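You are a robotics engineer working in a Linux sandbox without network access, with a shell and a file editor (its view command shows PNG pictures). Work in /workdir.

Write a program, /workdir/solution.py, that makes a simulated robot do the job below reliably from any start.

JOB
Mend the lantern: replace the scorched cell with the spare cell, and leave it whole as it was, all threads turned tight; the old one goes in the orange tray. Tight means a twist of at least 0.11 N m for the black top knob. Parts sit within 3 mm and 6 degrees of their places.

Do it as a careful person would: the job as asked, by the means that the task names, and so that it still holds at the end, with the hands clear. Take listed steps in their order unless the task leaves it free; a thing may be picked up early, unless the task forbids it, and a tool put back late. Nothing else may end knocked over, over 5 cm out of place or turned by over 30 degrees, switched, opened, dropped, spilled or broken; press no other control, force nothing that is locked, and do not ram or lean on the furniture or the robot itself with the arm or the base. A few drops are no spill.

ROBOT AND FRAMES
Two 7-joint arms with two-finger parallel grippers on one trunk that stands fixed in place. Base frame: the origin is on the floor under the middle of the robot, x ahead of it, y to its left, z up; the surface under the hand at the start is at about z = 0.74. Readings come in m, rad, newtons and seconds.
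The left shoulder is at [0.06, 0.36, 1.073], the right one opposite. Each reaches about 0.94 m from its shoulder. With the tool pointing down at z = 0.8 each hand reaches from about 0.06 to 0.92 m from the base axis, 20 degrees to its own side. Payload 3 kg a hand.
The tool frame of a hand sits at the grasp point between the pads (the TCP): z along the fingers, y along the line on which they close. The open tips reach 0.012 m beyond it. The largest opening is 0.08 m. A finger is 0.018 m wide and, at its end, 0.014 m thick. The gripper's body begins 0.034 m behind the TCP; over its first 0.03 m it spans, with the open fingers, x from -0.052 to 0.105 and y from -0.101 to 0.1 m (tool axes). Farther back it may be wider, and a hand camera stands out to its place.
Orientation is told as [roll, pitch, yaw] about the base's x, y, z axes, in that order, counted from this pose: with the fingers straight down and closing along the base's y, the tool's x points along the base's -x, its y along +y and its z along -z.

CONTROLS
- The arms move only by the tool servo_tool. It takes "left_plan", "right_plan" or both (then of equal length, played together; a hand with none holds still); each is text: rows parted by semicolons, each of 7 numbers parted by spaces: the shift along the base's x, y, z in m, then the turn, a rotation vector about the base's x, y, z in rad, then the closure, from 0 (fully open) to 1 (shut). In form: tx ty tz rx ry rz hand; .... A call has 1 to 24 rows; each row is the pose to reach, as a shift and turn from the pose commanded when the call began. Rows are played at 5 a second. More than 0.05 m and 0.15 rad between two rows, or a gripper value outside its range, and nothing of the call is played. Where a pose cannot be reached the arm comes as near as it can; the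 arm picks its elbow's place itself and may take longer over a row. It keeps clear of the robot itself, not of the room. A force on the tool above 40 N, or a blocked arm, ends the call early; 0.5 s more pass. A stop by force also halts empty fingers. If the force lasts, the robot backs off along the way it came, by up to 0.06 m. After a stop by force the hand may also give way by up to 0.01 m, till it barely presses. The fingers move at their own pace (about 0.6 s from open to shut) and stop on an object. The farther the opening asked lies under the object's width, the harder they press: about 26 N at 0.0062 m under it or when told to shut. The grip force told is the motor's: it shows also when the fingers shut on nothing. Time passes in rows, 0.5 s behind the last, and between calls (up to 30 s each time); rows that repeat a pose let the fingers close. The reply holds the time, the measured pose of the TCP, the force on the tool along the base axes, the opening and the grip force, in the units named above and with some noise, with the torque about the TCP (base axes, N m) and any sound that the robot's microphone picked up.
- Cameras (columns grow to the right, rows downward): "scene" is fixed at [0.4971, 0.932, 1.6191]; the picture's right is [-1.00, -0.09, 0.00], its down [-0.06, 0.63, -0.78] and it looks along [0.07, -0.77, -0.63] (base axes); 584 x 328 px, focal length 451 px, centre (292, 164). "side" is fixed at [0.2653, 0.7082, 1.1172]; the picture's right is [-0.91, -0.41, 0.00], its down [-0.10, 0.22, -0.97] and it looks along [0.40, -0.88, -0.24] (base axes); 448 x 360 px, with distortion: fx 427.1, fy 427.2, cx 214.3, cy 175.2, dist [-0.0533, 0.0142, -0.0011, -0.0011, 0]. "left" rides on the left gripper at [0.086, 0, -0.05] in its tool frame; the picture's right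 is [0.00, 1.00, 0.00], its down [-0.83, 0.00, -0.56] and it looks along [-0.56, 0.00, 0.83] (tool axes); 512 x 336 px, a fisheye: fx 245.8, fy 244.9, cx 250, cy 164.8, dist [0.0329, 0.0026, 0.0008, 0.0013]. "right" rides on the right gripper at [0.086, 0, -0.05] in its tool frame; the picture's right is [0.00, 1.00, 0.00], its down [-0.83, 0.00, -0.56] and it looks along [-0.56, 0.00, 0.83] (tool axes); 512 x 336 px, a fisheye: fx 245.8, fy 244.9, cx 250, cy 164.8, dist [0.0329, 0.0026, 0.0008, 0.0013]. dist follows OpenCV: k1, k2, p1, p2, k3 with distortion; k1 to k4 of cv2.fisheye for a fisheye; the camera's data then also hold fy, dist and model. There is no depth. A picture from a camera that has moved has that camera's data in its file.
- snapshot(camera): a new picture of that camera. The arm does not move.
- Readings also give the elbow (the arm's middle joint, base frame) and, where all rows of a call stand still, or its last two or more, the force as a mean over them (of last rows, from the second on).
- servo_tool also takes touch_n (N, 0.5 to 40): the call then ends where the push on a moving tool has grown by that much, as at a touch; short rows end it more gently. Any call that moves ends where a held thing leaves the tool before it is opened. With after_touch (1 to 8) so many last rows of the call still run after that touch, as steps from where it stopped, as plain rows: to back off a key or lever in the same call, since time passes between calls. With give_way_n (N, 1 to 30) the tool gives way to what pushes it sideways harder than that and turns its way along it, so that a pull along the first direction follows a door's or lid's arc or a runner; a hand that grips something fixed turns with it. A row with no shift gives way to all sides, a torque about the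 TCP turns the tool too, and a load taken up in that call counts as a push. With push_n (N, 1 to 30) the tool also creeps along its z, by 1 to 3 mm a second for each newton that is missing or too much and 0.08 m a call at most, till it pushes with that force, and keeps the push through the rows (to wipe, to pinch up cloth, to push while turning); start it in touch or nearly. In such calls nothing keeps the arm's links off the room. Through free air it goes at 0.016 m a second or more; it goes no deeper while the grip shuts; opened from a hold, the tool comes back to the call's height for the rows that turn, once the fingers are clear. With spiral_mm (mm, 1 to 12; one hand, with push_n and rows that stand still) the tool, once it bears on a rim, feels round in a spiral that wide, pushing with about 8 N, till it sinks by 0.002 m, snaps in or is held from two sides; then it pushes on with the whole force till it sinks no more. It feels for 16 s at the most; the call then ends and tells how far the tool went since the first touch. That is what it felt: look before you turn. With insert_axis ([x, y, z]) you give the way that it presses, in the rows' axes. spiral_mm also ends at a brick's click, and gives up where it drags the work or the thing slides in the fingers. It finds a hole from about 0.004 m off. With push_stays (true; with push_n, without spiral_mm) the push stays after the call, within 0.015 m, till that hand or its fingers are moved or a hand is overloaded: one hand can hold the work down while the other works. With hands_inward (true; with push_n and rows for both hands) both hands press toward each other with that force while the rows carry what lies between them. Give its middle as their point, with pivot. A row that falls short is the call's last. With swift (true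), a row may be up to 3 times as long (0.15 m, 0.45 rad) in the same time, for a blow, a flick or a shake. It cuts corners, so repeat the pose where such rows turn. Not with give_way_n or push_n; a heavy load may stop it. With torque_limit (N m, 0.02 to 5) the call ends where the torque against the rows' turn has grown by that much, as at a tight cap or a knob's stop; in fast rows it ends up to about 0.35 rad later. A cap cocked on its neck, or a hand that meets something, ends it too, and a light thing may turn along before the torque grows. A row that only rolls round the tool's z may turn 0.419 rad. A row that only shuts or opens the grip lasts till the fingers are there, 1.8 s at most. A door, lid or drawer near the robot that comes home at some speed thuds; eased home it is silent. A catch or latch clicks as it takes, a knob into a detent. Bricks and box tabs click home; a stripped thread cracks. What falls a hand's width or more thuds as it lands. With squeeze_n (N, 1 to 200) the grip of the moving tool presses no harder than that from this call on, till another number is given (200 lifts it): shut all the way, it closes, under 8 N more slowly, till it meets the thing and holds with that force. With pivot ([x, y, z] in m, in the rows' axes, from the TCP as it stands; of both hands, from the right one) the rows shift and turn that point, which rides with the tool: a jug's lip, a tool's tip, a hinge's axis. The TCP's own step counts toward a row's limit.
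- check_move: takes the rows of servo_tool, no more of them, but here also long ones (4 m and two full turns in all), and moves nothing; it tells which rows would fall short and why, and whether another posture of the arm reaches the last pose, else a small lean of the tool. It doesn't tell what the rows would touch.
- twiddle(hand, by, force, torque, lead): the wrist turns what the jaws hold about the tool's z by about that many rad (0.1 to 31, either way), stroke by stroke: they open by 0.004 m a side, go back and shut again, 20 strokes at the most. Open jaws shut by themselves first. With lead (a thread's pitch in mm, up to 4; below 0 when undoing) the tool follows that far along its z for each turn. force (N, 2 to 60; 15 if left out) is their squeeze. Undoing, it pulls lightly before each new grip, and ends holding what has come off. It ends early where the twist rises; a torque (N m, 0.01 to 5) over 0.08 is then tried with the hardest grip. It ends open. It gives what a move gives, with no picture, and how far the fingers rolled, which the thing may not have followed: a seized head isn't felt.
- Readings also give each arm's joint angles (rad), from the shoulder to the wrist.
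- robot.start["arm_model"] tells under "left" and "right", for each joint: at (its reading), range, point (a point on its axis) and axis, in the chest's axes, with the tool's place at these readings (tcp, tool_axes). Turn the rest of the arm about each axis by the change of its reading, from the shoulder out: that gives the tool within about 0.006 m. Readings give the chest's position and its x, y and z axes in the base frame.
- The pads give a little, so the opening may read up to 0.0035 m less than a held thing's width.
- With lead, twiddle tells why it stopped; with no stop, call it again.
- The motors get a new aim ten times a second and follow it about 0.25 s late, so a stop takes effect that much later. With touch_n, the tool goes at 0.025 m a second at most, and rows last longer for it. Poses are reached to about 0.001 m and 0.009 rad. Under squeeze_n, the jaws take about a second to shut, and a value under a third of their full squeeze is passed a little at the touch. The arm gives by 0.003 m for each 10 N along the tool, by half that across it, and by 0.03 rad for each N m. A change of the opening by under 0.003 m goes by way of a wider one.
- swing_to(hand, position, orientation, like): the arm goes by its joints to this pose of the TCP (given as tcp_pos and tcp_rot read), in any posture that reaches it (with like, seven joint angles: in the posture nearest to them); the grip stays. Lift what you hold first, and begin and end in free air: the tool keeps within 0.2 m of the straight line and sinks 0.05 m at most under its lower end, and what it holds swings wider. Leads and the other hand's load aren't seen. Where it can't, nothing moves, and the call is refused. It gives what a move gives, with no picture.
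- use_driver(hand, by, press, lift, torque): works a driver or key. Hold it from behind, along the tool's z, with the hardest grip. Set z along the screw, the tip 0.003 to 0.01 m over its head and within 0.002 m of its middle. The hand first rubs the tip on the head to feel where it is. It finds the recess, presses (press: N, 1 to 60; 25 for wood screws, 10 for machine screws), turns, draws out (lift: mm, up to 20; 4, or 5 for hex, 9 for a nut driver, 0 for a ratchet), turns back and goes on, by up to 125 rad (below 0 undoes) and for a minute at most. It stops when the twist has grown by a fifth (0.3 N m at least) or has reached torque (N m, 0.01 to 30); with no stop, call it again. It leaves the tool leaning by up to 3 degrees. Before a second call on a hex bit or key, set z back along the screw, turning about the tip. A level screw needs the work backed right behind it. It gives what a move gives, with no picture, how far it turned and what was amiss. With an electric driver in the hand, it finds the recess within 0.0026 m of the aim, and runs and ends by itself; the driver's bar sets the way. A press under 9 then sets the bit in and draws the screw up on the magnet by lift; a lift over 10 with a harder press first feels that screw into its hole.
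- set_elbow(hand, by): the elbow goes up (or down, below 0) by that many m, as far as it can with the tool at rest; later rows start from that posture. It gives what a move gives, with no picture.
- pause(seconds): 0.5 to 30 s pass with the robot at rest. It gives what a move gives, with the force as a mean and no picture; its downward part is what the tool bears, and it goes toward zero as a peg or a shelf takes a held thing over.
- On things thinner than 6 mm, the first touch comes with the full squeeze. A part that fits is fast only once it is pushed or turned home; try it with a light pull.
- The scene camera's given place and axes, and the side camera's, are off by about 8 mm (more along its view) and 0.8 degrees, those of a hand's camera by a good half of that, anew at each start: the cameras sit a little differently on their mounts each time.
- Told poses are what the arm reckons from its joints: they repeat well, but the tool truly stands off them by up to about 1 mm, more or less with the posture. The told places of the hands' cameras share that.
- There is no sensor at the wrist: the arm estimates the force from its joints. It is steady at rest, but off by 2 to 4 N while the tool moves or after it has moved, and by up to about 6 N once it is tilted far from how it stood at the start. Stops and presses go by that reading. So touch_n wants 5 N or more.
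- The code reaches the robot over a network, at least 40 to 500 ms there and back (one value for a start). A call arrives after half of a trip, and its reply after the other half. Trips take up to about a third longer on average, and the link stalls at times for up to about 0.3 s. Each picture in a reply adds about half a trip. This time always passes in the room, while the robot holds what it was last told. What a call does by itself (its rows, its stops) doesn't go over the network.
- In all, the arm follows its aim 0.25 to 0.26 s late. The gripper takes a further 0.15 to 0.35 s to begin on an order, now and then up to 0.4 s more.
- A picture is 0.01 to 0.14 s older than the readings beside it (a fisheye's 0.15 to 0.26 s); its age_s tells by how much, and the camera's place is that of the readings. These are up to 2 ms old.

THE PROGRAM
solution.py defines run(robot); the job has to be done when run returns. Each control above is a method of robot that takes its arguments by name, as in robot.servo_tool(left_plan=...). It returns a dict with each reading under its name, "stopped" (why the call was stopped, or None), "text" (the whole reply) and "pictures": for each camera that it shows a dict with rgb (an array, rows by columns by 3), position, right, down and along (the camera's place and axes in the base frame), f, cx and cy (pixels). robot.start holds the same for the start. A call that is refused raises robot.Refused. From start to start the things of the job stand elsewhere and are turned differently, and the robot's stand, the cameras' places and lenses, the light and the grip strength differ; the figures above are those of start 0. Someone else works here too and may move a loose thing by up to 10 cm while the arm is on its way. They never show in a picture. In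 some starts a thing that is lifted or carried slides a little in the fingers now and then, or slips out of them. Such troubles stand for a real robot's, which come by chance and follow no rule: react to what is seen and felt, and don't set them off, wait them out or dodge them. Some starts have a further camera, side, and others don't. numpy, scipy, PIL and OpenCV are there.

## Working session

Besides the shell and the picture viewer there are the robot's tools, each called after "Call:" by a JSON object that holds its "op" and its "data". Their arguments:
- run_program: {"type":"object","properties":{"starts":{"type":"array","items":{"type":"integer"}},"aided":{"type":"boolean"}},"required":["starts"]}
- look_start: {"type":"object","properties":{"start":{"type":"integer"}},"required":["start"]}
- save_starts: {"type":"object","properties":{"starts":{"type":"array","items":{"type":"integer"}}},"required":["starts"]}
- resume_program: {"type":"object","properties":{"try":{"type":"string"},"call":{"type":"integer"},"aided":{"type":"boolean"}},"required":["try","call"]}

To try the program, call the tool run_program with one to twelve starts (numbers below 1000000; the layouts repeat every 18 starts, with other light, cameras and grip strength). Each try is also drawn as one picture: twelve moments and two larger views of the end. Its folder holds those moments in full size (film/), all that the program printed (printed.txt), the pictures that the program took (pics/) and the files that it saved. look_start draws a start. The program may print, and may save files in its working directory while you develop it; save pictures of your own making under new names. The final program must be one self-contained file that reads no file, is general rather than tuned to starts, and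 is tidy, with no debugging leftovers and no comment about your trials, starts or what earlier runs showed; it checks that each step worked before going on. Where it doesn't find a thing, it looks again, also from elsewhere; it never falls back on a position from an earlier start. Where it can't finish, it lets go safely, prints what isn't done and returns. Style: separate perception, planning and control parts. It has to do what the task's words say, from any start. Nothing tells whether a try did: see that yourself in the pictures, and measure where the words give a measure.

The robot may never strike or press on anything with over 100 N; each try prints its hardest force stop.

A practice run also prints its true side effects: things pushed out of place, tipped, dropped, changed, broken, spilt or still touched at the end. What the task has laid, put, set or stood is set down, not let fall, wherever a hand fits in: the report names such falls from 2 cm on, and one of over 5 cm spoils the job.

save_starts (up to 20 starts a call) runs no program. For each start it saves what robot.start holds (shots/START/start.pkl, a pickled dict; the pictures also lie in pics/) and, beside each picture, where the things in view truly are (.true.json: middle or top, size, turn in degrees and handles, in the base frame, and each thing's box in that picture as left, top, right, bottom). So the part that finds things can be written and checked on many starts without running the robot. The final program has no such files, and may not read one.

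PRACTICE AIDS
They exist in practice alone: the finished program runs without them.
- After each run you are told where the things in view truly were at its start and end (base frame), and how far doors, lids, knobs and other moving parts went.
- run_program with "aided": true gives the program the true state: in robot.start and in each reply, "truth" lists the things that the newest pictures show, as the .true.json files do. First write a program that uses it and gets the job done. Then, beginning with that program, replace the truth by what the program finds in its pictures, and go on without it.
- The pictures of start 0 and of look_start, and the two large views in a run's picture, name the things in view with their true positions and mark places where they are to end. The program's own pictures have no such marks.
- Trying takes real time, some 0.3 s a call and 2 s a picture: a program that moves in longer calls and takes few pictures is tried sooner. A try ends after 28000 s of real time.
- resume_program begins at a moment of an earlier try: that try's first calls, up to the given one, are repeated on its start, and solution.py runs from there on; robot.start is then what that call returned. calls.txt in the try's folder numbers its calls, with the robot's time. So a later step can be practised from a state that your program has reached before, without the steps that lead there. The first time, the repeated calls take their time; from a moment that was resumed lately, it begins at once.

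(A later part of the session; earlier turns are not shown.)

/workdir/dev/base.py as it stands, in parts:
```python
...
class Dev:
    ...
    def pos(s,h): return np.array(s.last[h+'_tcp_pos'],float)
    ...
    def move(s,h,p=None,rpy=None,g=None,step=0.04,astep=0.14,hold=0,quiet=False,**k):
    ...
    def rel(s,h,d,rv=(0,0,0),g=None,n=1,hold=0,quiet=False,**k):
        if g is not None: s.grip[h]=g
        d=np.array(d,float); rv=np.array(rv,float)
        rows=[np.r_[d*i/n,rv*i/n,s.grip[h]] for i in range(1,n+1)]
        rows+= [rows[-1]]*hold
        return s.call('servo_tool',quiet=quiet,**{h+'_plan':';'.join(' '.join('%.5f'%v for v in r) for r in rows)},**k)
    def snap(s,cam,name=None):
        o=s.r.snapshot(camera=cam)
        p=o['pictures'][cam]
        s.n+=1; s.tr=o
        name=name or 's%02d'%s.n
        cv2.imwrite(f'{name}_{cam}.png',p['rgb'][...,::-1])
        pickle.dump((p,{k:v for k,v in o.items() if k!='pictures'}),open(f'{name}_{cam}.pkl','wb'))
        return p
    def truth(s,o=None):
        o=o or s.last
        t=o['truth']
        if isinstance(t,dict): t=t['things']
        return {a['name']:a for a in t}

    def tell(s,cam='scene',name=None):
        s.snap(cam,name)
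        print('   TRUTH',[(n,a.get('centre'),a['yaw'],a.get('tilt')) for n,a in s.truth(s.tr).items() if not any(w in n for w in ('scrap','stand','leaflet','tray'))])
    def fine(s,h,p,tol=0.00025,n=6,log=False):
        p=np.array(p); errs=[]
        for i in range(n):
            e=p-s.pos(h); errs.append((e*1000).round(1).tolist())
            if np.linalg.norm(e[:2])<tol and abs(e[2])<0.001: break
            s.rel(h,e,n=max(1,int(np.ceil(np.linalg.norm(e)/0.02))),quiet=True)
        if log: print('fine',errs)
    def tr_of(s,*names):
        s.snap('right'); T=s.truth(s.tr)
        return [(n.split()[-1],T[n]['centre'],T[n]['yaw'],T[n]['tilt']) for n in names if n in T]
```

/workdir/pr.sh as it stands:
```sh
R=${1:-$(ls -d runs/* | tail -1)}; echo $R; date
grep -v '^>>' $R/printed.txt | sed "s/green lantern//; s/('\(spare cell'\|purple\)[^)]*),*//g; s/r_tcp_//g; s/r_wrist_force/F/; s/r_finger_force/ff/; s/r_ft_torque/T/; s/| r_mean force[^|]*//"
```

```bash
cd /workdir; sed -n 92,100p runs/011_start5/calls.txt; cat > dev/e8.py <<'E'
def trial(d,name,zs,zup,offs,depth):
    # zs: tool z when seated
    d.snap('right'); T=d.truth(d.tr)
    print(T[name]['centre'],d.pos('right'))
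    base=np.array([0.7009,-0.1116,zs])
    for off in offs:
        off=np.array(off+(0,))*1e-3
        d.fine('right',base+off+[0,0,zup],n=3)
        p=d.pos('right')
        o=d.rel('right',[0,0,-depth],n=int(depth/0.003),touch_n=6,quiet=True)
        print('off',(off*1000).round(1),'start',((p-base)*1000).round(1),'end',((d.pos('right')-base)*1000).round(1),o['right_wrist_force'],bool(o['stopped']),d.tr_of(name,'green lantern foot'))
        if off.any(): d.rel('right',[0,0,base[2]+zup-d.pos('right')[2]],n=4,quiet=True)
def run(robot):
    d=Dev(robot); d.grip['right']=1
    d.rel('right',[0,0,-0.044],n=14,touch_n=6)
    d.rel('right',[0,0,0],g=0.6)
    az=np.radians(142); u=np.array([np.cos(az),np.sin(az),0])
    d.rel('right',u*0.03+[0,0,0.04],n=2)
    d.rel('right',[0,0,0.06],n=2)
    d.move('right',[0.6,-0.0495,0.9],[0,0,0],g=0.5)
    d.move('right',[0.6,-0.0495,0.79],[0,0,0])
    d.fine('right',[0.6,-0.0497,0.764],n=3)
    d.rel('right',[0,0,0],g=1)
    d.move('right',[0.6,-0.0495,0.905],[0,0,0])
    d.move('right',[0.7009,-0.1116,0.905],[0,0,0])
    trial(d,'white lamp deck',0.843,0.058,[(2.5,0),(-2,0),(0,1.5),(0,-1.5),(1,0),(0,0)],0.02)
    d.rel('right',[0,0,-0.045],n=12,touch_n=6)
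    d.rel('right',[0,0,0],g=0.5)
    d.move('right',[0.7009,-0.1116,0.91],[0,0,0]); d.tell('right','deckon')
    d.move('right',[0.5775,-0.2008,0.91],[0,0,0],g=0)
    d.fine('right',[0.578,-0.2008,0.8352],n=3)
    d.rel('right',[0,0,0],g=1)
    d.move('right',[0.578,-0.2008,0.98],[0,0,0])
    d.move('right',[0.7009,-0.1116,0.98],[0,0,0]); d.tell('right','hoodover')
    d.fine('right',[0.7009,-0.1116,0.97],n=2)
    d.rel('right',[0,0,-0.1],n=24,touch_n=6)
    trial(d,'lantern hood',0.8493,0.02,[(2.5,0),(-2,0),(0,1.5),(0,-1.5),(1,0),(0,0)],0.024)
    d.rel('right',[0,0,0],g=0)
    d.move('right',[0.7009,-0.1116,0.91],[0,0,0]); d.tell('right','hoodon')
    d.move('right',[0.6,-0.30,0.91],[0,0,0],g=0.4)
    d.move('right',[0.6,-0.30,0.78],[0,0,0])
    d.fine('right',[0.6,-0.30,0.755],n=3)
    d.rel('right',[0,0,0],g=1)
    d.move('right',[0.6,-0.30,0.90],[0,0,0])
    d.move('right',[0.7009,-0.1116,0.90],[0,0,0]); d.tell('right','knobover')
    trial(d,'black top knob',0.879,0.014,[(3,0),(-2,0),(0,1.5),(1,0),(0,0)],0.015)
E
cat dev/base.py dev/e8.py > solution.py
```

```text
92 298.3 s servo_tool
93 298.5 s snapshot
94 299.5 s servo_tool
95 302.8 s servo_tool
96 303.0 s snapshot
97 304.6 s servo_tool
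98 305.4 s servo_tool
99 306.3 s servo_tool
100 307.2 s servo_tool
```

Call:
{"op": "resume_program", "data": {"try": "007_start5", "call": 93, "aided": true}}

```text
start 5: the program ran to its end; ended at 447 s after 131 calls; force stops 0; side effects: ln knob is still touched; picture: runs/012_start5/film.png
truly, at the start (base frame, m): green lantern foot middle [0.724, -0.094, 0.806], turned -141.0 degrees; spare cell middle [0.748, -0.474, 0.772], turned 117.0 degrees; lantern hood middle [0.704, -0.11, 0.809], turned -141.0 degrees; black top knob middle [0.704, -0.11, 0.874], turned -141.0 degrees; scrap top [0.83, 0.074, 0.744], turned -90.0 degrees; orange tray middle [0.83, 0.074, 0.754], turned -90.0 degrees; spare cell stand middle [0.73, -0.376, 0.752], turned -90.0 degrees; lantern leaflet middle [0.938, -0.276, 0.873], turned -95.0 degrees
truly, at the end (base frame, m): green lantern foot middle [0.712, -0.091, 0.806], turned -127.0 degrees; purple cell middle [0.695, -0.129, 0.786], turned -127.0 degrees; purple cell middle [0.713, -0.105, 0.786], turned -127.0 degrees; spare cell middle [0.748, -0.474, 0.772], turned 117.0 degrees; white lamp deck middle [0.697, -0.112, 0.836], turned -124.0 degrees; lantern hood middle [0.697, -0.112, 0.809], turned -134.0 degrees; black top knob middle [0.702, -0.112, 0.881], turned 103.0 degrees; scorched cell middle [0.684, -0.102, 0.786], turned -126.0 degrees; scrap top [0.83, 0.074, 0.744], turned -90.0 degrees; orange tray middle [0.83, 0.074, 0.754], turned -90.0 degrees; lantern leaflet middle [0.938, -0.276, 0.873], turned -95.0 degrees; spare cell stand middle [0.73, -0.376, 0.752], turned -90.0 degrees
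1 | r_finger_force: 0.1
>> servo_tool {'right_plan': '-0.00020 -0.00130 -0.13050 0.00400 -0.00200 -0.00000 0.40000'} 
 t: 413.5 | r_tcp_pos: [0.5994, -0.3016, 0.7797] | r_tcp_rot: [0.001, -0.002, -0.002] | r_wrist_force: [1.7, -0.2, -0.9] | r_ft_torque: [-0.01, 0.11, 0.01] | r_width: 0.0481 | r_finger_force: 0.0
>> servo_tool {'right_plan': '0.00000 0.00000 0.00000 0.00000 0.00000 0.00000 1.00000'} 
 t: 418.1 | r_tcp_pos: [0.5999, -0.2994, 0.7552] | r_tcp_rot: [0.001, -0.002, -0.002] | r_wrist_force: [1.2, -1.8, -0.3] | r_mean force: [1.21, -1.66, -0.37] | r_ft_torque: [0.13, -0.08, 0.14] | r_width: 0.0276 | r_finger_force: 27.2
>> servo_tool {'right_plan': '0.00010 -0.00060 0.14480 -0.00100 0.00200 0.00200 1.00000'} 
 t: 419.6 | r_tcp_pos: [0.6006, -0.3003, 0.8996] | r_tcp_rot: [0.001, 0.0, -0.002] | r_wrist_force: [0.6, -0.1, -1.2] | r_ft_torque: [-0.06, -0.08, -0.02] | r_width: 0.0276 | r_finger_force: 27.9
>> servo_tool {'right_plan': '0.10030 0.18870 0.00040 -0.00100 0.00000 0.00200 1.00000'} 
 t: 421.4 | r_tcp_pos: [0.7005, -0.1117, 0.8998] | r_tcp_rot: [-0.003, 0.004, -0.001] | r_wrist_force: [-1.1, -0.1, 0.1] | r_ft_torque: [-0.13, -0.35, 0.03] | r_width: 0.0276 | r_finger_force: 28.0
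   TRUTH [('green lantern foot', [0.714, -0.091, 0.806], -127.0, 0), ('purple cell', [0.714, -0.105, 0.786], -127.0, 0), ('spare cell', [0.748, -0.474, 0.772], 117.0, 0), ('white lamp deck', [0.699, -0.112, 0.836], -124.0, 0), ('lantern hood', [0.698, -0.112, 0.809], -134.0, 0), ('black top knob', [0.7, -0.111, 0.895], 103.0, 0), ('scorched cell', [0.685, -0.102, 0.786], -127.0, 0)]
[0.7, -0.111, 0.895] [ 0.7005 -0.1117  0.8998]
off [3. 0. 0.] start [ 3.1  0.9 14.2] end [4.2 0.9 7.2] [0.8, -0.3, 0.1] True [('knob', [0.705, -0.11, 0.881], 103.0, 0), ('foot', [0.714, -0.091, 0.806], -127.0, 0)]
off [-2.  0.  0.] start [-2.1  0.1 13.6] end [-2.8 -0.3  5.8] [-0.3, -1.2, -0.1] True [('knob', [0.698, -0.112, 0.88], 103.0, 0), ('foot', [0.714, -0.091, 0.806], -127.0, 0)]
off [0.  1.5 0. ] start [ 0.1  1.5 14.1] end [0.7 1.8 7.4] [1.6, -0.8, -2.4] True [('knob', [0.702, -0.109, 0.881], 103.0, 0), ('foot', [0.712, -0.091, 0.806], -127.0, 0)]
off [1. 0. 0.] start [ 0.8  0.5 13.8] end [0.9 0.3 7.3] [1.0, -1.4, -0.6] True [('knob', [0.702, -0.111, 0.881], 103.0, 0), ('foot', [0.712, -0.091, 0.806], -127.0, 0)]
off [0. 0. 0.] start [ 0.5 -0.8 13.8] end [ 1.  -0.5  7.2] [-0.1, -0.2, 0.7] True [('knob', [0.702, -0.112, 0.881], 103.0, 0), ('foot', [0.712, -0.091, 0.806], -127.0, 0)]
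```

```bash
cd /workdir; bash pr.sh | grep -v '^ t:.*ff: [0-9.]*$' | cut -c1-260; tail -2 $(ls -d runs/* | tail -1)/calls.txt
```

```text
runs/012_start5
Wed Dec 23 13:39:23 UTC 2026
 t: 302.2 | pos: [0.6849, -0.0986, 0.8109] | rot: [0.0, -0.7, -0.668] | F: [1.1, -0.8, 1.1] | T: [-0.17, 0.01, 0.21] | r_width: 0.0175 | ff: 28.4 | stopped in row 14 (right hand): the force on the tool changed by as much as was asked; the commanded pose now li
[0.702, -0.111, 0.899] [ 0.7012 -0.1109  0.9057]
off [2.5 0.  0. ] start [ 2.7  0.2 57.8] end [ 2.9  0.3 52.5] [0.4, -1.3, -0.5] True [('deck', [0.704, -0.111, 0.889], -127.0, 0), ('foot', [0.717, -0.092, 0.806], -128.0, 0)]
off [-2.  0.  0.] start [-2.2 -0.1 57.9] end [-2.1 -0.5 38. ] [2.6, 0.5, -1.1] False [('deck', [0.7, -0.111, 0.874], -127.0, 0), ('foot', [0.717, -0.091, 0.806], -129.0, 0)]
off [0.  1.5 0. ] start [-0.5  1.3 58.3] end [-0.8  0.6 49.8] [-0.3, -2.2, -1.4] True [('deck', [0.701, -0.11, 0.886], -127.0, 0), ('foot', [0.717, -0.091, 0.806], -129.0, 0)]
off [ 0.  -1.5  0. ] start [-0.2 -1.  57.5] end [-0.1 -0.8 37.3] [-0.3, -0.1, 0.3] False [('deck', [0.702, -0.112, 0.873], -127.0, 0), ('foot', [0.717, -0.092, 0.806], -129.0, 0)]
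off [1. 0. 0.] start [ 1.7 -0.4 58.5] end [ 1.7  0.  52.4] [0.2, -1.2, 0.9] True [('deck', [0.703, -0.111, 0.889], -127.0, 0), ('foot', [0.717, -0.092, 0.806], -129.0, 0)]
off [0. 0. 0.] start [ 0.6 -0.8 58.8] end [ 0.3 -0.8 38.6] [0.3, -0.9, -0.8] False [('deck', [0.702, -0.112, 0.875], -127.0, 0), ('foot', [0.717, -0.092, 0.806], -129.0, 0)]
 t: 352.6 | pos: [0.7004, -0.1125, 0.8429] | rot: [0.005, -0.005, 0.002] | F: [-1.7, -1.6, 0.2] | T: [0.2, -0.22, 0.17] | r_width: 0.0214 | ff: 27.7 | stopped in row 12 (right hand): the force on the tool changed by as much as was asked; the commanded pose now
   TRUTH [(' foot', [0.717, -0.092, 0.806], -129.0, 0),   ('white lamp deck', [0.701, -0.112, 0.836], -127.0, 0), ('lantern hood', [0.577, -0.201, 0.795], -135.0, 0), ('black top knob', [0.6, -0.3, 0.75], 103.0, 0), ('scorched cell', [0.688, -0.101, 0.786], -1
   TRUTH [(' foot', [0.717, -0.092, 0.806], -129.0, 0),   ('white lamp deck', [0.701, -0.112, 0.836], -127.0, 0), ('lantern hood', [0.701, -0.111, 0.939], -134.0, 0), ('black top knob', [0.6, -0.3, 0.75], 103.0, 0), ('scorched cell', [0.688, -0.101, 0.786], -1
[0.7, -0.111, 0.829] [ 0.7009 -0.1115  0.8697]
off [2.5 0.  0. ] start [ 2.2  0.  19.9] end [ 1.8 -0.1  9.6] [0.5, -2.7, -2.0] True [('hood', [0.702, -0.111, 0.818], -135.0, 0), ('foot', [0.717, -0.091, 0.806], -129.0, 0)]
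off [-2.  0.  0.] start [-1.8  0.1 20. ] end [-1.  -0.2  0.3] [1.4, -0.1, 1.3] True [('hood', [0.699, -0.111, 0.809], -135.0, 0), ('foot', [0.717, -0.091, 0.806], -130.0, 0)]
off [0.  1.5 0. ] start [ 0.5  1.9 20.7] end [0.  2.8 8.7] [-1.6, -2.7, 0.4] True [('hood', [0.701, -0.108, 0.817], -135.0, 0), ('foot', [0.717, -0.09, 0.806], -131.0, 0)]
off [ 0.  -1.5  0. ] start [ 0.3 -1.7 20. ] end [ 0.5 -2.3  0.9] [0.8, 1.2, 0.5] True [('hood', [0.7, -0.113, 0.81], -135.0, 1), ('foot', [0.715, -0.092, 0.806], -126.0, 1)]
off [1. 0. 0.] start [ 1.  -0.1 20.1] end [ 1.1 -0.5 11.1] [0.1, -3.4, 1.6] True [('hood', [0.701, -0.112, 0.82], -135.0, 1), ('foot', [0.714, -0.091, 0.806], -126.0, 0)]
off [0. 0. 0.] start [ 0.2  0.  20.3] end [-0.6 -0.1  9.1] [-1.0, -3.3, 0.8] True [('hood', [0.699, -0.111, 0.818], -135.0, 1), ('foot', [0.714, -0.091, 0.806], -127.0, 0)]
   TRUTH [(' foot', [0.714, -0.091, 0.806], -127.0, 0),   ('white lamp deck', [0.699, -0.112, 0.836], -124.0, 0), ('lantern hood', [0.698, -0.112, 0.809], -134.0, 0), ('black top knob', [0.6, -0.3, 0.75], 103.0, 0), ('scorched cell', [0.685, -0.102, 0.786], -1
   TRUTH [(' foot', [0.714, -0.091, 0.806], -127.0, 0),   ('white lamp deck', [0.699, -0.112, 0.836], -124.0, 0), ('lantern hood', [0.698, -0.112, 0.809], -134.0, 0), ('black top knob', [0.7, -0.111, 0.895], 103.0, 0), ('scorched cell', [0.685, -0.102, 0.786],
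[0.7, -0.111, 0.895] [ 0.7005 -0.1117  0.8998]
off [3. 0. 0.] start [ 3.1  0.9 14.2] end [4.2 0.9 7.2] [0.8, -0.3, 0.1] True [('knob', [0.705, -0.11, 0.881], 103.0, 0), ('foot', [0.714, -0.091, 0.806], -127.0, 0)]
off [-2.  0.  0.] start [-2.1  0.1 13.6] end [-2.8 -0.3  5.8] [-0.3, -1.2, -0.1] True [('knob', [0.698, -0.112, 0.88], 103.0, 0), ('foot', [0.714, -0.091, 0.806], -127.0, 0)]
off [0.  1.5 0. ] start [ 0.1  1.5 14.1] end [0.7 1.8 7.4] [1.6, -0.8, -2.4] True [('knob', [0.702, -0.109, 0.881], 103.0, 0), ('foot', [0.712, -0.091, 0.806], -127.0, 0)]
off [1. 0. 0.] start [ 0.8  0.5 13.8] end [0.9 0.3 7.3] [1.0, -1.4, -0.6] True [('knob', [0.702, -0.111, 0.881], 103.0, 0), ('foot', [0.712, -0.091, 0.806], -127.0, 0)]
off [0. 0. 0.] start [ 0.5 -0.8 13.8] end [ 1.  -0.5  7.2] [-0.1, -0.2, 0.7] True [('knob', [0.702, -0.112, 0.881], 103.0, 0), ('foot', [0.712, -0.091, 0.806], -127.0, 0)]
223 447.0 s servo_tool
224 447.2 s snapshot
```

```bash
cd /workdir; cat > crop.py <<'E'
import sys,cv2,numpy as np
# out scale cols  file:x0,y0,w,h ...
out,scale,cols=sys.argv[1],float(sys.argv[2]),int(sys.argv[3]); ims=[]
for a in sys.argv[4:]:
    f,b=a.split(':'); x,y,w,h=map(int,b.split(','))
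    i=cv2.imread(f)[y:y+h,x:x+w]
    i=(255*(i/255.)**0.7).astype(np.uint8)
    ims.append(cv2.resize(i,None,fx=scale,fy=scale,interpolation=cv2.INTER_CUBIC))
h=max(i.shape[0] for i in ims); w=max(i.shape[1] for i in ims); rows=(len(ims)+cols-1)//cols
M=np.zeros((rows*h,cols*w,3),np.uint8)
for k,i in enumerate(ims): M[k//cols*h:k//cols*h+i.shape[0],k%cols*w:k%cols*w+i.shape[1]]=i
cv2.imwrite(out,M)
E
python3 crop.py v/a.png 2.6 2 runs/007_start5/cells3_right.png:150,70,280,200 runs/007_start5/cells6_right.png:150,15,280,200 runs/006_start5/hood2_right.png:130,80,280,250 runs/012_start5/knobover_right.png:130,80,280,250
```

```text
(no output)
```

View /workdir/v/a.png

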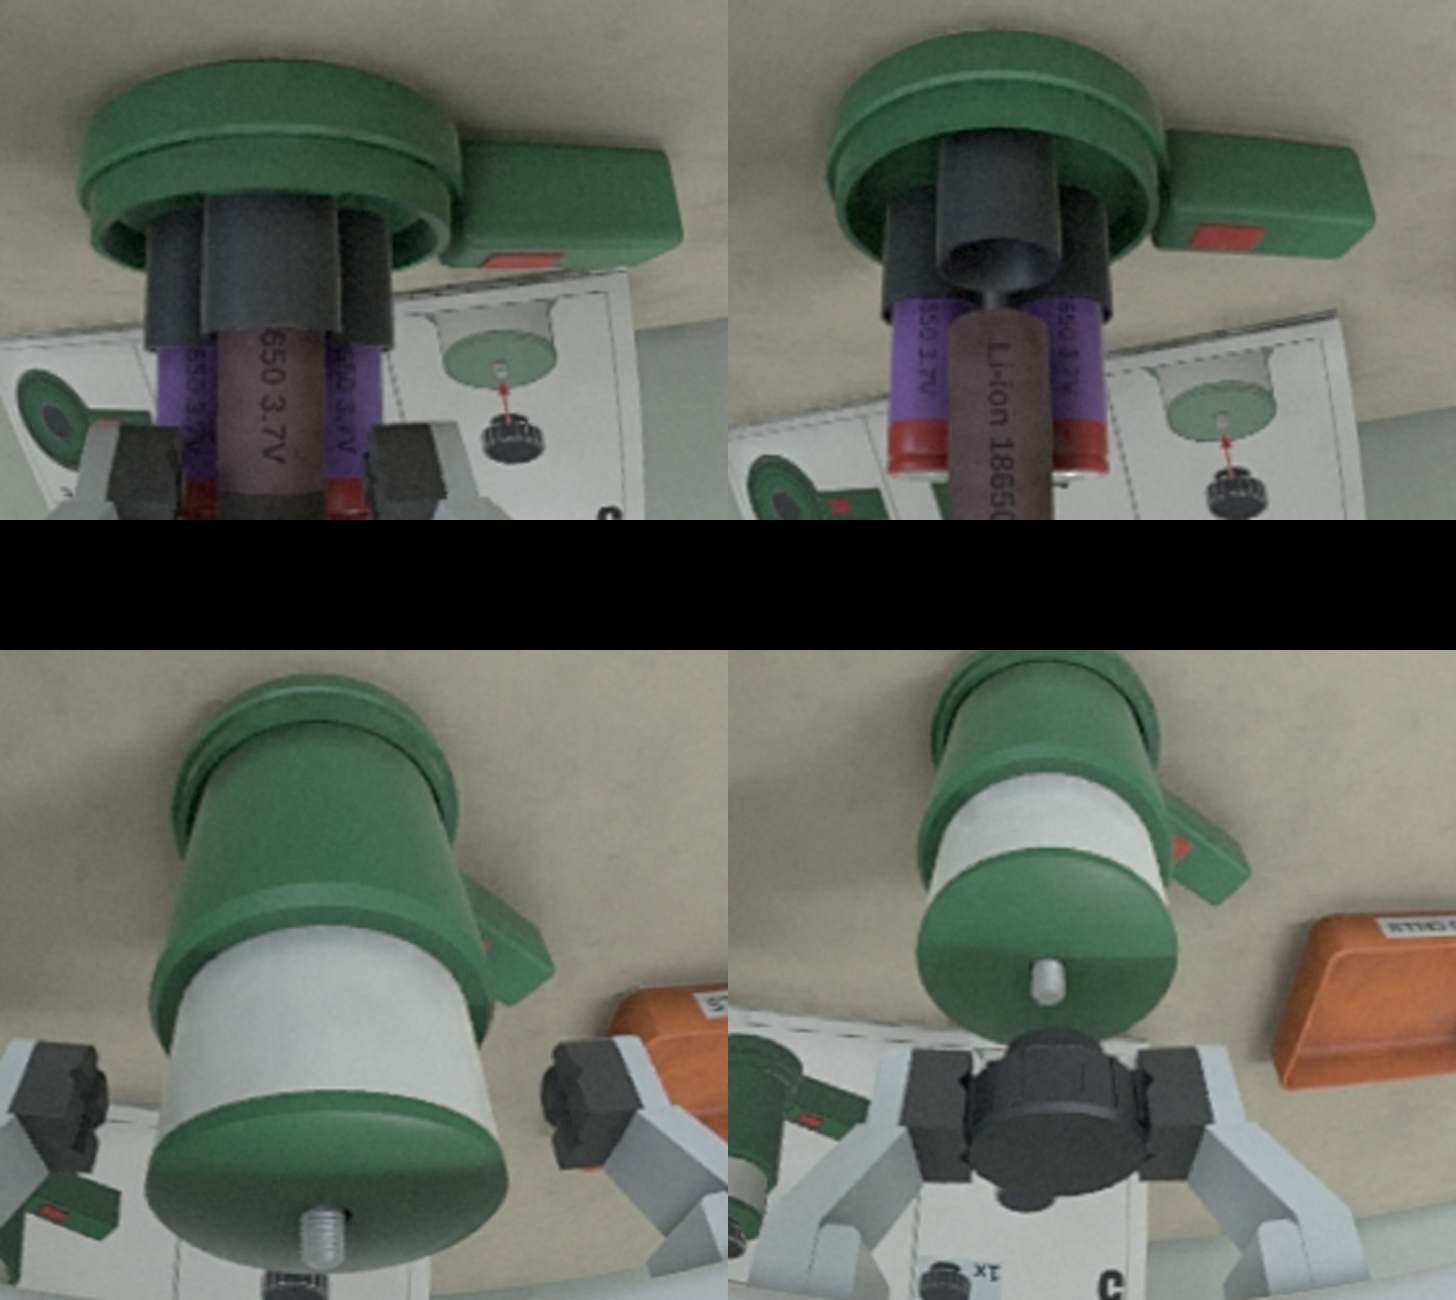

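```bash
cd /workdir; cat > dev/e9.py <<'E'
def yaws(d):
    d.snap('right'); T=d.truth(d.tr)
    return T['green lantern foot']['yaw'],T['black top knob']['yaw']
def weigh(d,lab):
    v=[]
    for k in range(2):
        for dz in (0.01,-0.01):
            o=d.rel('right',[0,0,dz],n=2,hold=3,quiet=True); v.append(o['right_mean force'][2])
    print(lab,v,np.mean(v))
def run(robot):
    d=Dev(robot); d.grip['right']=0.4
    d.rel('right',[0,0,0.006],n=2,quiet=True); weigh(d,'empty'); d.rel('right',[0,0,-0.005],n=2,quiet=True)
    d.rel('right',[0,0,0],g=1,quiet=True)
    d.rel('right',[0,0,0.005],n=2,quiet=True); weigh(d,'lantern'); d.rel('right',[0,0,-0.005],n=2,quiet=True)
    print(yaws(d),d.pos('right'))
    d.rel('right',[0,0,0],[0,0,0.3],n=4,quiet=True); print('ccw free',yaws(d))
    for P in (0,4,8,12):
        k={'push_n':P} if P else {}
        T=[]
        o=d.rel('right',[0,0,0],[0,0,-0.5],n=8,quiet=True,**k); T.append(o['right_ft_torque'][2])
        print(P,'a',yaws(d),o['right_ft_torque'][2],o['right_wrist_force'],o['right_tcp_rot'][2])
        o=d.rel('right',[0,0,0],[0,0,-0.25],n=5,quiet=True,**k)
        print(P,'b',yaws(d),o['right_ft_torque'][2],o['right_wrist_force'],o['right_tcp_rot'][2])
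        o=d.rel('right',[0,0,0],[0,0,-0.15],n=4,quiet=True,**k)
        print(P,'c',yaws(d),o['right_ft_torque'][2],o['right_wrist_force'],o['right_tcp_rot'][2],[l for l in o['text'].split('\n') if not l.startswith(('left','right','chest','t:'))])
        o=d.rel('right',[0,0,0],[0,0,0.6],n=8,quiet=True,**k)
        print(P,'back',yaws(d),o['right_ft_torque'][2],o['right_wrist_force'],o['right_tcp_rot'][2])
E
cat dev/base.py dev/e9.py > solution.py
```

```text
(no output)
```

Call:
{"op": "resume_program", "data": {"try": "003_start5", "call": 5, "aided": true}}

```text
start 5: the program ran to its end; ended at 66 s after 48 calls; force stops 0; side effects: ln knob is still touched; picture: runs/013_start5/film.png
truly, at the start (base frame, m): green lantern foot middle [0.724, -0.094, 0.806], turned -141.0 degrees; spare cell middle [0.748, -0.474, 0.772], turned 117.0 degrees; lantern hood middle [0.704, -0.11, 0.809], turned -141.0 degrees; black top knob middle [0.704, -0.11, 0.874], turned -141.0 degrees; scrap top [0.83, 0.074, 0.744], turned -90.0 degrees; orange tray middle [0.83, 0.074, 0.754], turned -90.0 degrees; spare cell stand middle [0.73, -0.376, 0.752], turned -90.0 degrees; lantern leaflet middle [0.938, -0.276, 0.873], turned -95.0 degrees
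truly, at the end (base frame, m): green lantern foot middle [0.723, -0.092, 0.806], turned -141.0 degrees; spare cell middle [0.748, -0.474, 0.772], turned 117.0 degrees; lantern hood middle [0.703, -0.108, 0.809], turned -141.0 degrees; black top knob middle [0.703, -0.108, 0.874], turned 171.0 degrees; scrap top [0.83, 0.074, 0.744], turned -90.0 degrees; orange tray middle [0.83, 0.074, 0.754], turned -90.0 degrees; lantern leaflet middle [0.938, -0.276, 0.873], turned -95.0 degrees; spare cell stand middle [0.73, -0.376, 0.752], turned -90.0 degrees
empty [0.16, 0.85, 0.18, 1.69] 0.72
lantern [-5.2, -4.36, -4.32, -3.8] -4.42
(-141.0, -140.0) [ 0.7043 -0.1099  0.8802]
ccw free (-138.0, -123.0)
0 a (-143.0, -151.0) 0.1 [0.9, 1.2, -3.3] -0.192
0 b (-150.0, -164.0) 0.07 [-0.1, -0.7, -4.6] -0.442
0 c (-158.0, -172.0) 0.01 [1.7, -2.2, -2.8] -0.593 []
0 back (-127.0, -138.0) 0.07 [0.1, -2.2, -5.1] 0.007
4 a (-146.0, -166.0) 0.11 [-0.5, -0.9, -0.2] -0.492
4 b (-158.0, 180.0) 0.05 [-1.0, -2.6, 1.3] -0.75
4 c (-165.0, 172.0) -0.01 [0.9, 2.9, 0.3] -0.895 []
4 back (-134.0, -154.0) -0.11 [-0.2, -3.3, 0.7] -0.3
8 a (-141.0, -179.0) 0.27 [-1.2, -0.6, 4.1] -0.787
8 b (-152.0, 167.0) 0.23 [1.1, -0.9, 3.7] -1.038
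8 c (-158.0, 159.0) 0.22 [1.4, -1.0, 2.5] -1.192 []
8 back (-138.0, -171.0) -0.14 [0.6, -0.4, 3.3] -0.599
12 a (-147.0, 166.0) 0.26 [1.9, 0.0, 5.9] -1.087
12 b (-158.0, 152.0) 0.38 [-0.1, -0.6, 6.8] -1.339
12 c (-163.0, 145.0) 0.45 [-0.8, -0.7, 8.4] -1.485 []
12 back (-141.0, 171.0) -0.34 [-1.0, -2.0, 7.4] -0.906
```

```bash
cd /workdir; bash pr.sh | grep -v '^ t:' | cut -c1-200 | head -30
```

```text
runs/013_start5
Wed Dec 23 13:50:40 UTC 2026
empty [0.16, 0.85, 0.18, 1.69] 0.72
lantern [-5.2, -4.36, -4.32, -3.8] -4.42
(-141.0, -140.0) [ 0.7043 -0.1099  0.8802]
ccw free (-138.0, -123.0)
0 a (-143.0, -151.0) 0.1 [0.9, 1.2, -3.3] -0.192
0 b (-150.0, -164.0) 0.07 [-0.1, -0.7, -4.6] -0.442
0 c (-158.0, -172.0) 0.01 [1.7, -2.2, -2.8] -0.593 []
0 back (-127.0, -138.0) 0.07 [0.1, -2.2, -5.1] 0.007
4 a (-146.0, -166.0) 0.11 [-0.5, -0.9, -0.2] -0.492
4 b (-158.0, 180.0) 0.05 [-1.0, -2.6, 1.3] -0.75
4 c (-165.0, 172.0) -0.01 [0.9, 2.9, 0.3] -0.895 []
4 back (-134.0, -154.0) -0.11 [-0.2, -3.3, 0.7] -0.3
8 a (-141.0, -179.0) 0.27 [-1.2, -0.6, 4.1] -0.787
8 b (-152.0, 167.0) 0.23 [1.1, -0.9, 3.7] -1.038
8 c (-158.0, 159.0) 0.22 [1.4, -1.0, 2.5] -1.192 []
8 back (-138.0, -171.0) -0.14 [0.6, -0.4, 3.3] -0.599
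12 a (-147.0, 166.0) 0.26 [1.9, 0.0, 5.9] -1.087
12 b (-158.0, 152.0) 0.38 [-0.1, -0.6, 6.8] -1.339
12 c (-163.0, 145.0) 0.45 [-0.8, -0.7, 8.4] -1.485 []
12 back (-141.0, 171.0) -0.34 [-1.0, -2.0, 7.4] -0.906
```

```bash
cd /workdir && ls && cat dev/base.py && ls runs && cat pr.sh && ls shots/0 shots/0/pics
```

```text
crop.py
dev
ls_truth.py
mont.py
pics
pr.sh
runs
shots
solution.py
start0
v
import numpy as np, cv2, pickle, math
from scipy.spatial.transform import Rotation as Rot
R0=np.diag([-1.,1,-1])
class Dev:
    def __init__(s,robot):
        s.r=robot; s.last=robot.start; s.grip={'left':0,'right':0}; s.n=0; s.show=['right']
        for h in s.grip:
            s.grip[h]=1. if robot.start[h+'_finger_force']>3 else max(0,1-robot.start[h+'_width']/0.08)
    def pos(s,h): return np.array(s.last[h+'_tcp_pos'],float)
    def rot(s,h): return Rot.from_euler('xyz',s.last[h+'_tcp_rot'])
    def call(s,name,quiet=False,**k):
        s.calls=getattr(s,'calls',0)+1
        if s.calls>250: raise RuntimeError('too many calls')
        o=getattr(s.r,name)(**k)
        if 'out of reach' in o['text'] and name=='servo_tool': print(o['text']); raise RuntimeError('reach')
        if 'left_tcp_pos' in o: s.last=o
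        if not quiet: print('>>',name,{a:(b if len(str(b))<80 else str(b).split(';')[-1]) for a,b in k.items()},'\n',s.brief(o))
        return o
    def brief(s,o):
        skip=('chest','elbow','truth','joint angles')+tuple(h+'_' for h in ('left','right') if h not in s.show)
        return ' | '.join(l.replace('right_','r_').replace('left_','l_') for l in o['text'].split('\n') if not any(w in l for w in skip+('joints allow',)))
    def move(s,h,p=None,rpy=None,g=None,step=0.04,astep=0.14,hold=0,quiet=False,**k):
        p0=s.pos(h); r0=s.rot(h)
        d=np.zeros(3) if p is None else np.array(p)-p0
        if rpy is None: rv=np.zeros(3)
        else:
            r1=rpy if isinstance(rpy,Rot) else Rot.from_euler('xyz',rpy)
            rv=(r1*r0.inv()).as_rotvec()
        if g is not None: s.grip[h]=g
        n=max(1,int(np.ceil(max(np.linalg.norm(d)/step,np.linalg.norm(rv)/astep))))
        if n+hold>24:
            f=(24-hold)/n*0.99
            s.move(h,p0+d*f,Rot.from_rotvec(rv*f)*r0,g,step,astep,0,quiet,**k)
            if s.last['stopped']: return s.last
            return s.move(h,p0+d,Rot.from_rotvec(rv)*r0,g,step,astep,hold,quiet,**k)
        rows=[np.r_[d*i/n,rv*i/n,s.grip[h]] for i in range(1,n+1)]
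        rows+= [rows[-1]]*hold
        return s.call('servo_tool',quiet=quiet,**{h+'_plan':';'.join(' '.join('%.5f'%v for v in r) for r in rows)},**k)
    def rel(s,h,d,rv=(0,0,0),g=None,n=1,hold=0,quiet=False,**k):
        if g is not None: s.grip[h]=g
        d=np.array(d,float); rv=np.array(rv,float)
        rows=[np.r_[d*i/n,rv*i/n,s.grip[h]] for i in range(1,n+1)]
        rows+= [rows[-1]]*hold
        return s.call('servo_tool',quiet=quiet,**{h+'_plan':';'.join(' '.join('%.5f'%v for v in r) for r in rows)},**k)
    def snap(s,cam,name=None):
        o=s.r.snapshot(camera=cam)
        p=o['pictures'][cam]
        s.n+=1; s.tr=o
        name=name or 's%02d'%s.n
        cv2.imwrite(f'{name}_{cam}.png',p['rgb'][...,::-1])
        pickle.dump((p,{k:v for k,v in o.items() if k!='pictures'}),open(f'{name}_{cam}.pkl','wb'))
        return p
    def truth(s,o=None):
        o=o or s.last
        t=o['truth']
        if isinstance(t,dict): t=t['things']
        return {a['name']:a for a in t}

    def tell(s,cam='scene',name=None):
        s.snap(cam,name)
        print('   TRUTH',[(n,a.get('centre'),a['yaw'],a.get('tilt')) for n,a in s.truth(s.tr).items() if not any(w in n for w in ('scrap','stand','leaflet','tray'))])
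    def fine(s,h,p,tol=0.00025,n=6,log=False):
        p=np.array(p); errs=[]
        for i in range(n):
            e=p-s.pos(h); errs.append((e*1000).round(1).tolist())
            if np.linalg.norm(e[:2])<tol and abs(e[2])<0.001: break
            s.rel(h,e,n=max(1,int(np.ceil(np.linalg.norm(e)/0.02))),quiet=True)
        if log: print('fine',errs)
    def tr_of(s,*names):
        s.snap('right'); T=s.truth(s.tr)
        return [(n.split()[-1],T[n]['centre'],T[n]['yaw'],T[n]['tilt']) for n in names if n in T]
002_start5
003_start5
004_start5
005_start5
006_start5
007_start5
008_start5
009_start5
010_start5
011_start5
012_start5
013_start5
R=${1:-$(ls -d runs/* | tail -1)}; echo $R; date
grep -v '^>>' $R/printed.txt | sed "s/green lantern//; s/('\(spare cell'\|purple\)[^)]*),*//g; s/r_tcp_//g; s/r_wrist_force/F/; s/r_finger_force/ff/; s/r_ft_torque/T/; s/| r_mean force[^|]*//"
shots/0:
pics
start.pkl

shots/0/pics:
000_left.json
000_left.png
000_left.true.json
000_right.json
000_right.png
000_right.true.json
000_scene.json
000_scene.png
000_scene.true.json
000_side.json
000_side.png
000_side.true.json
```

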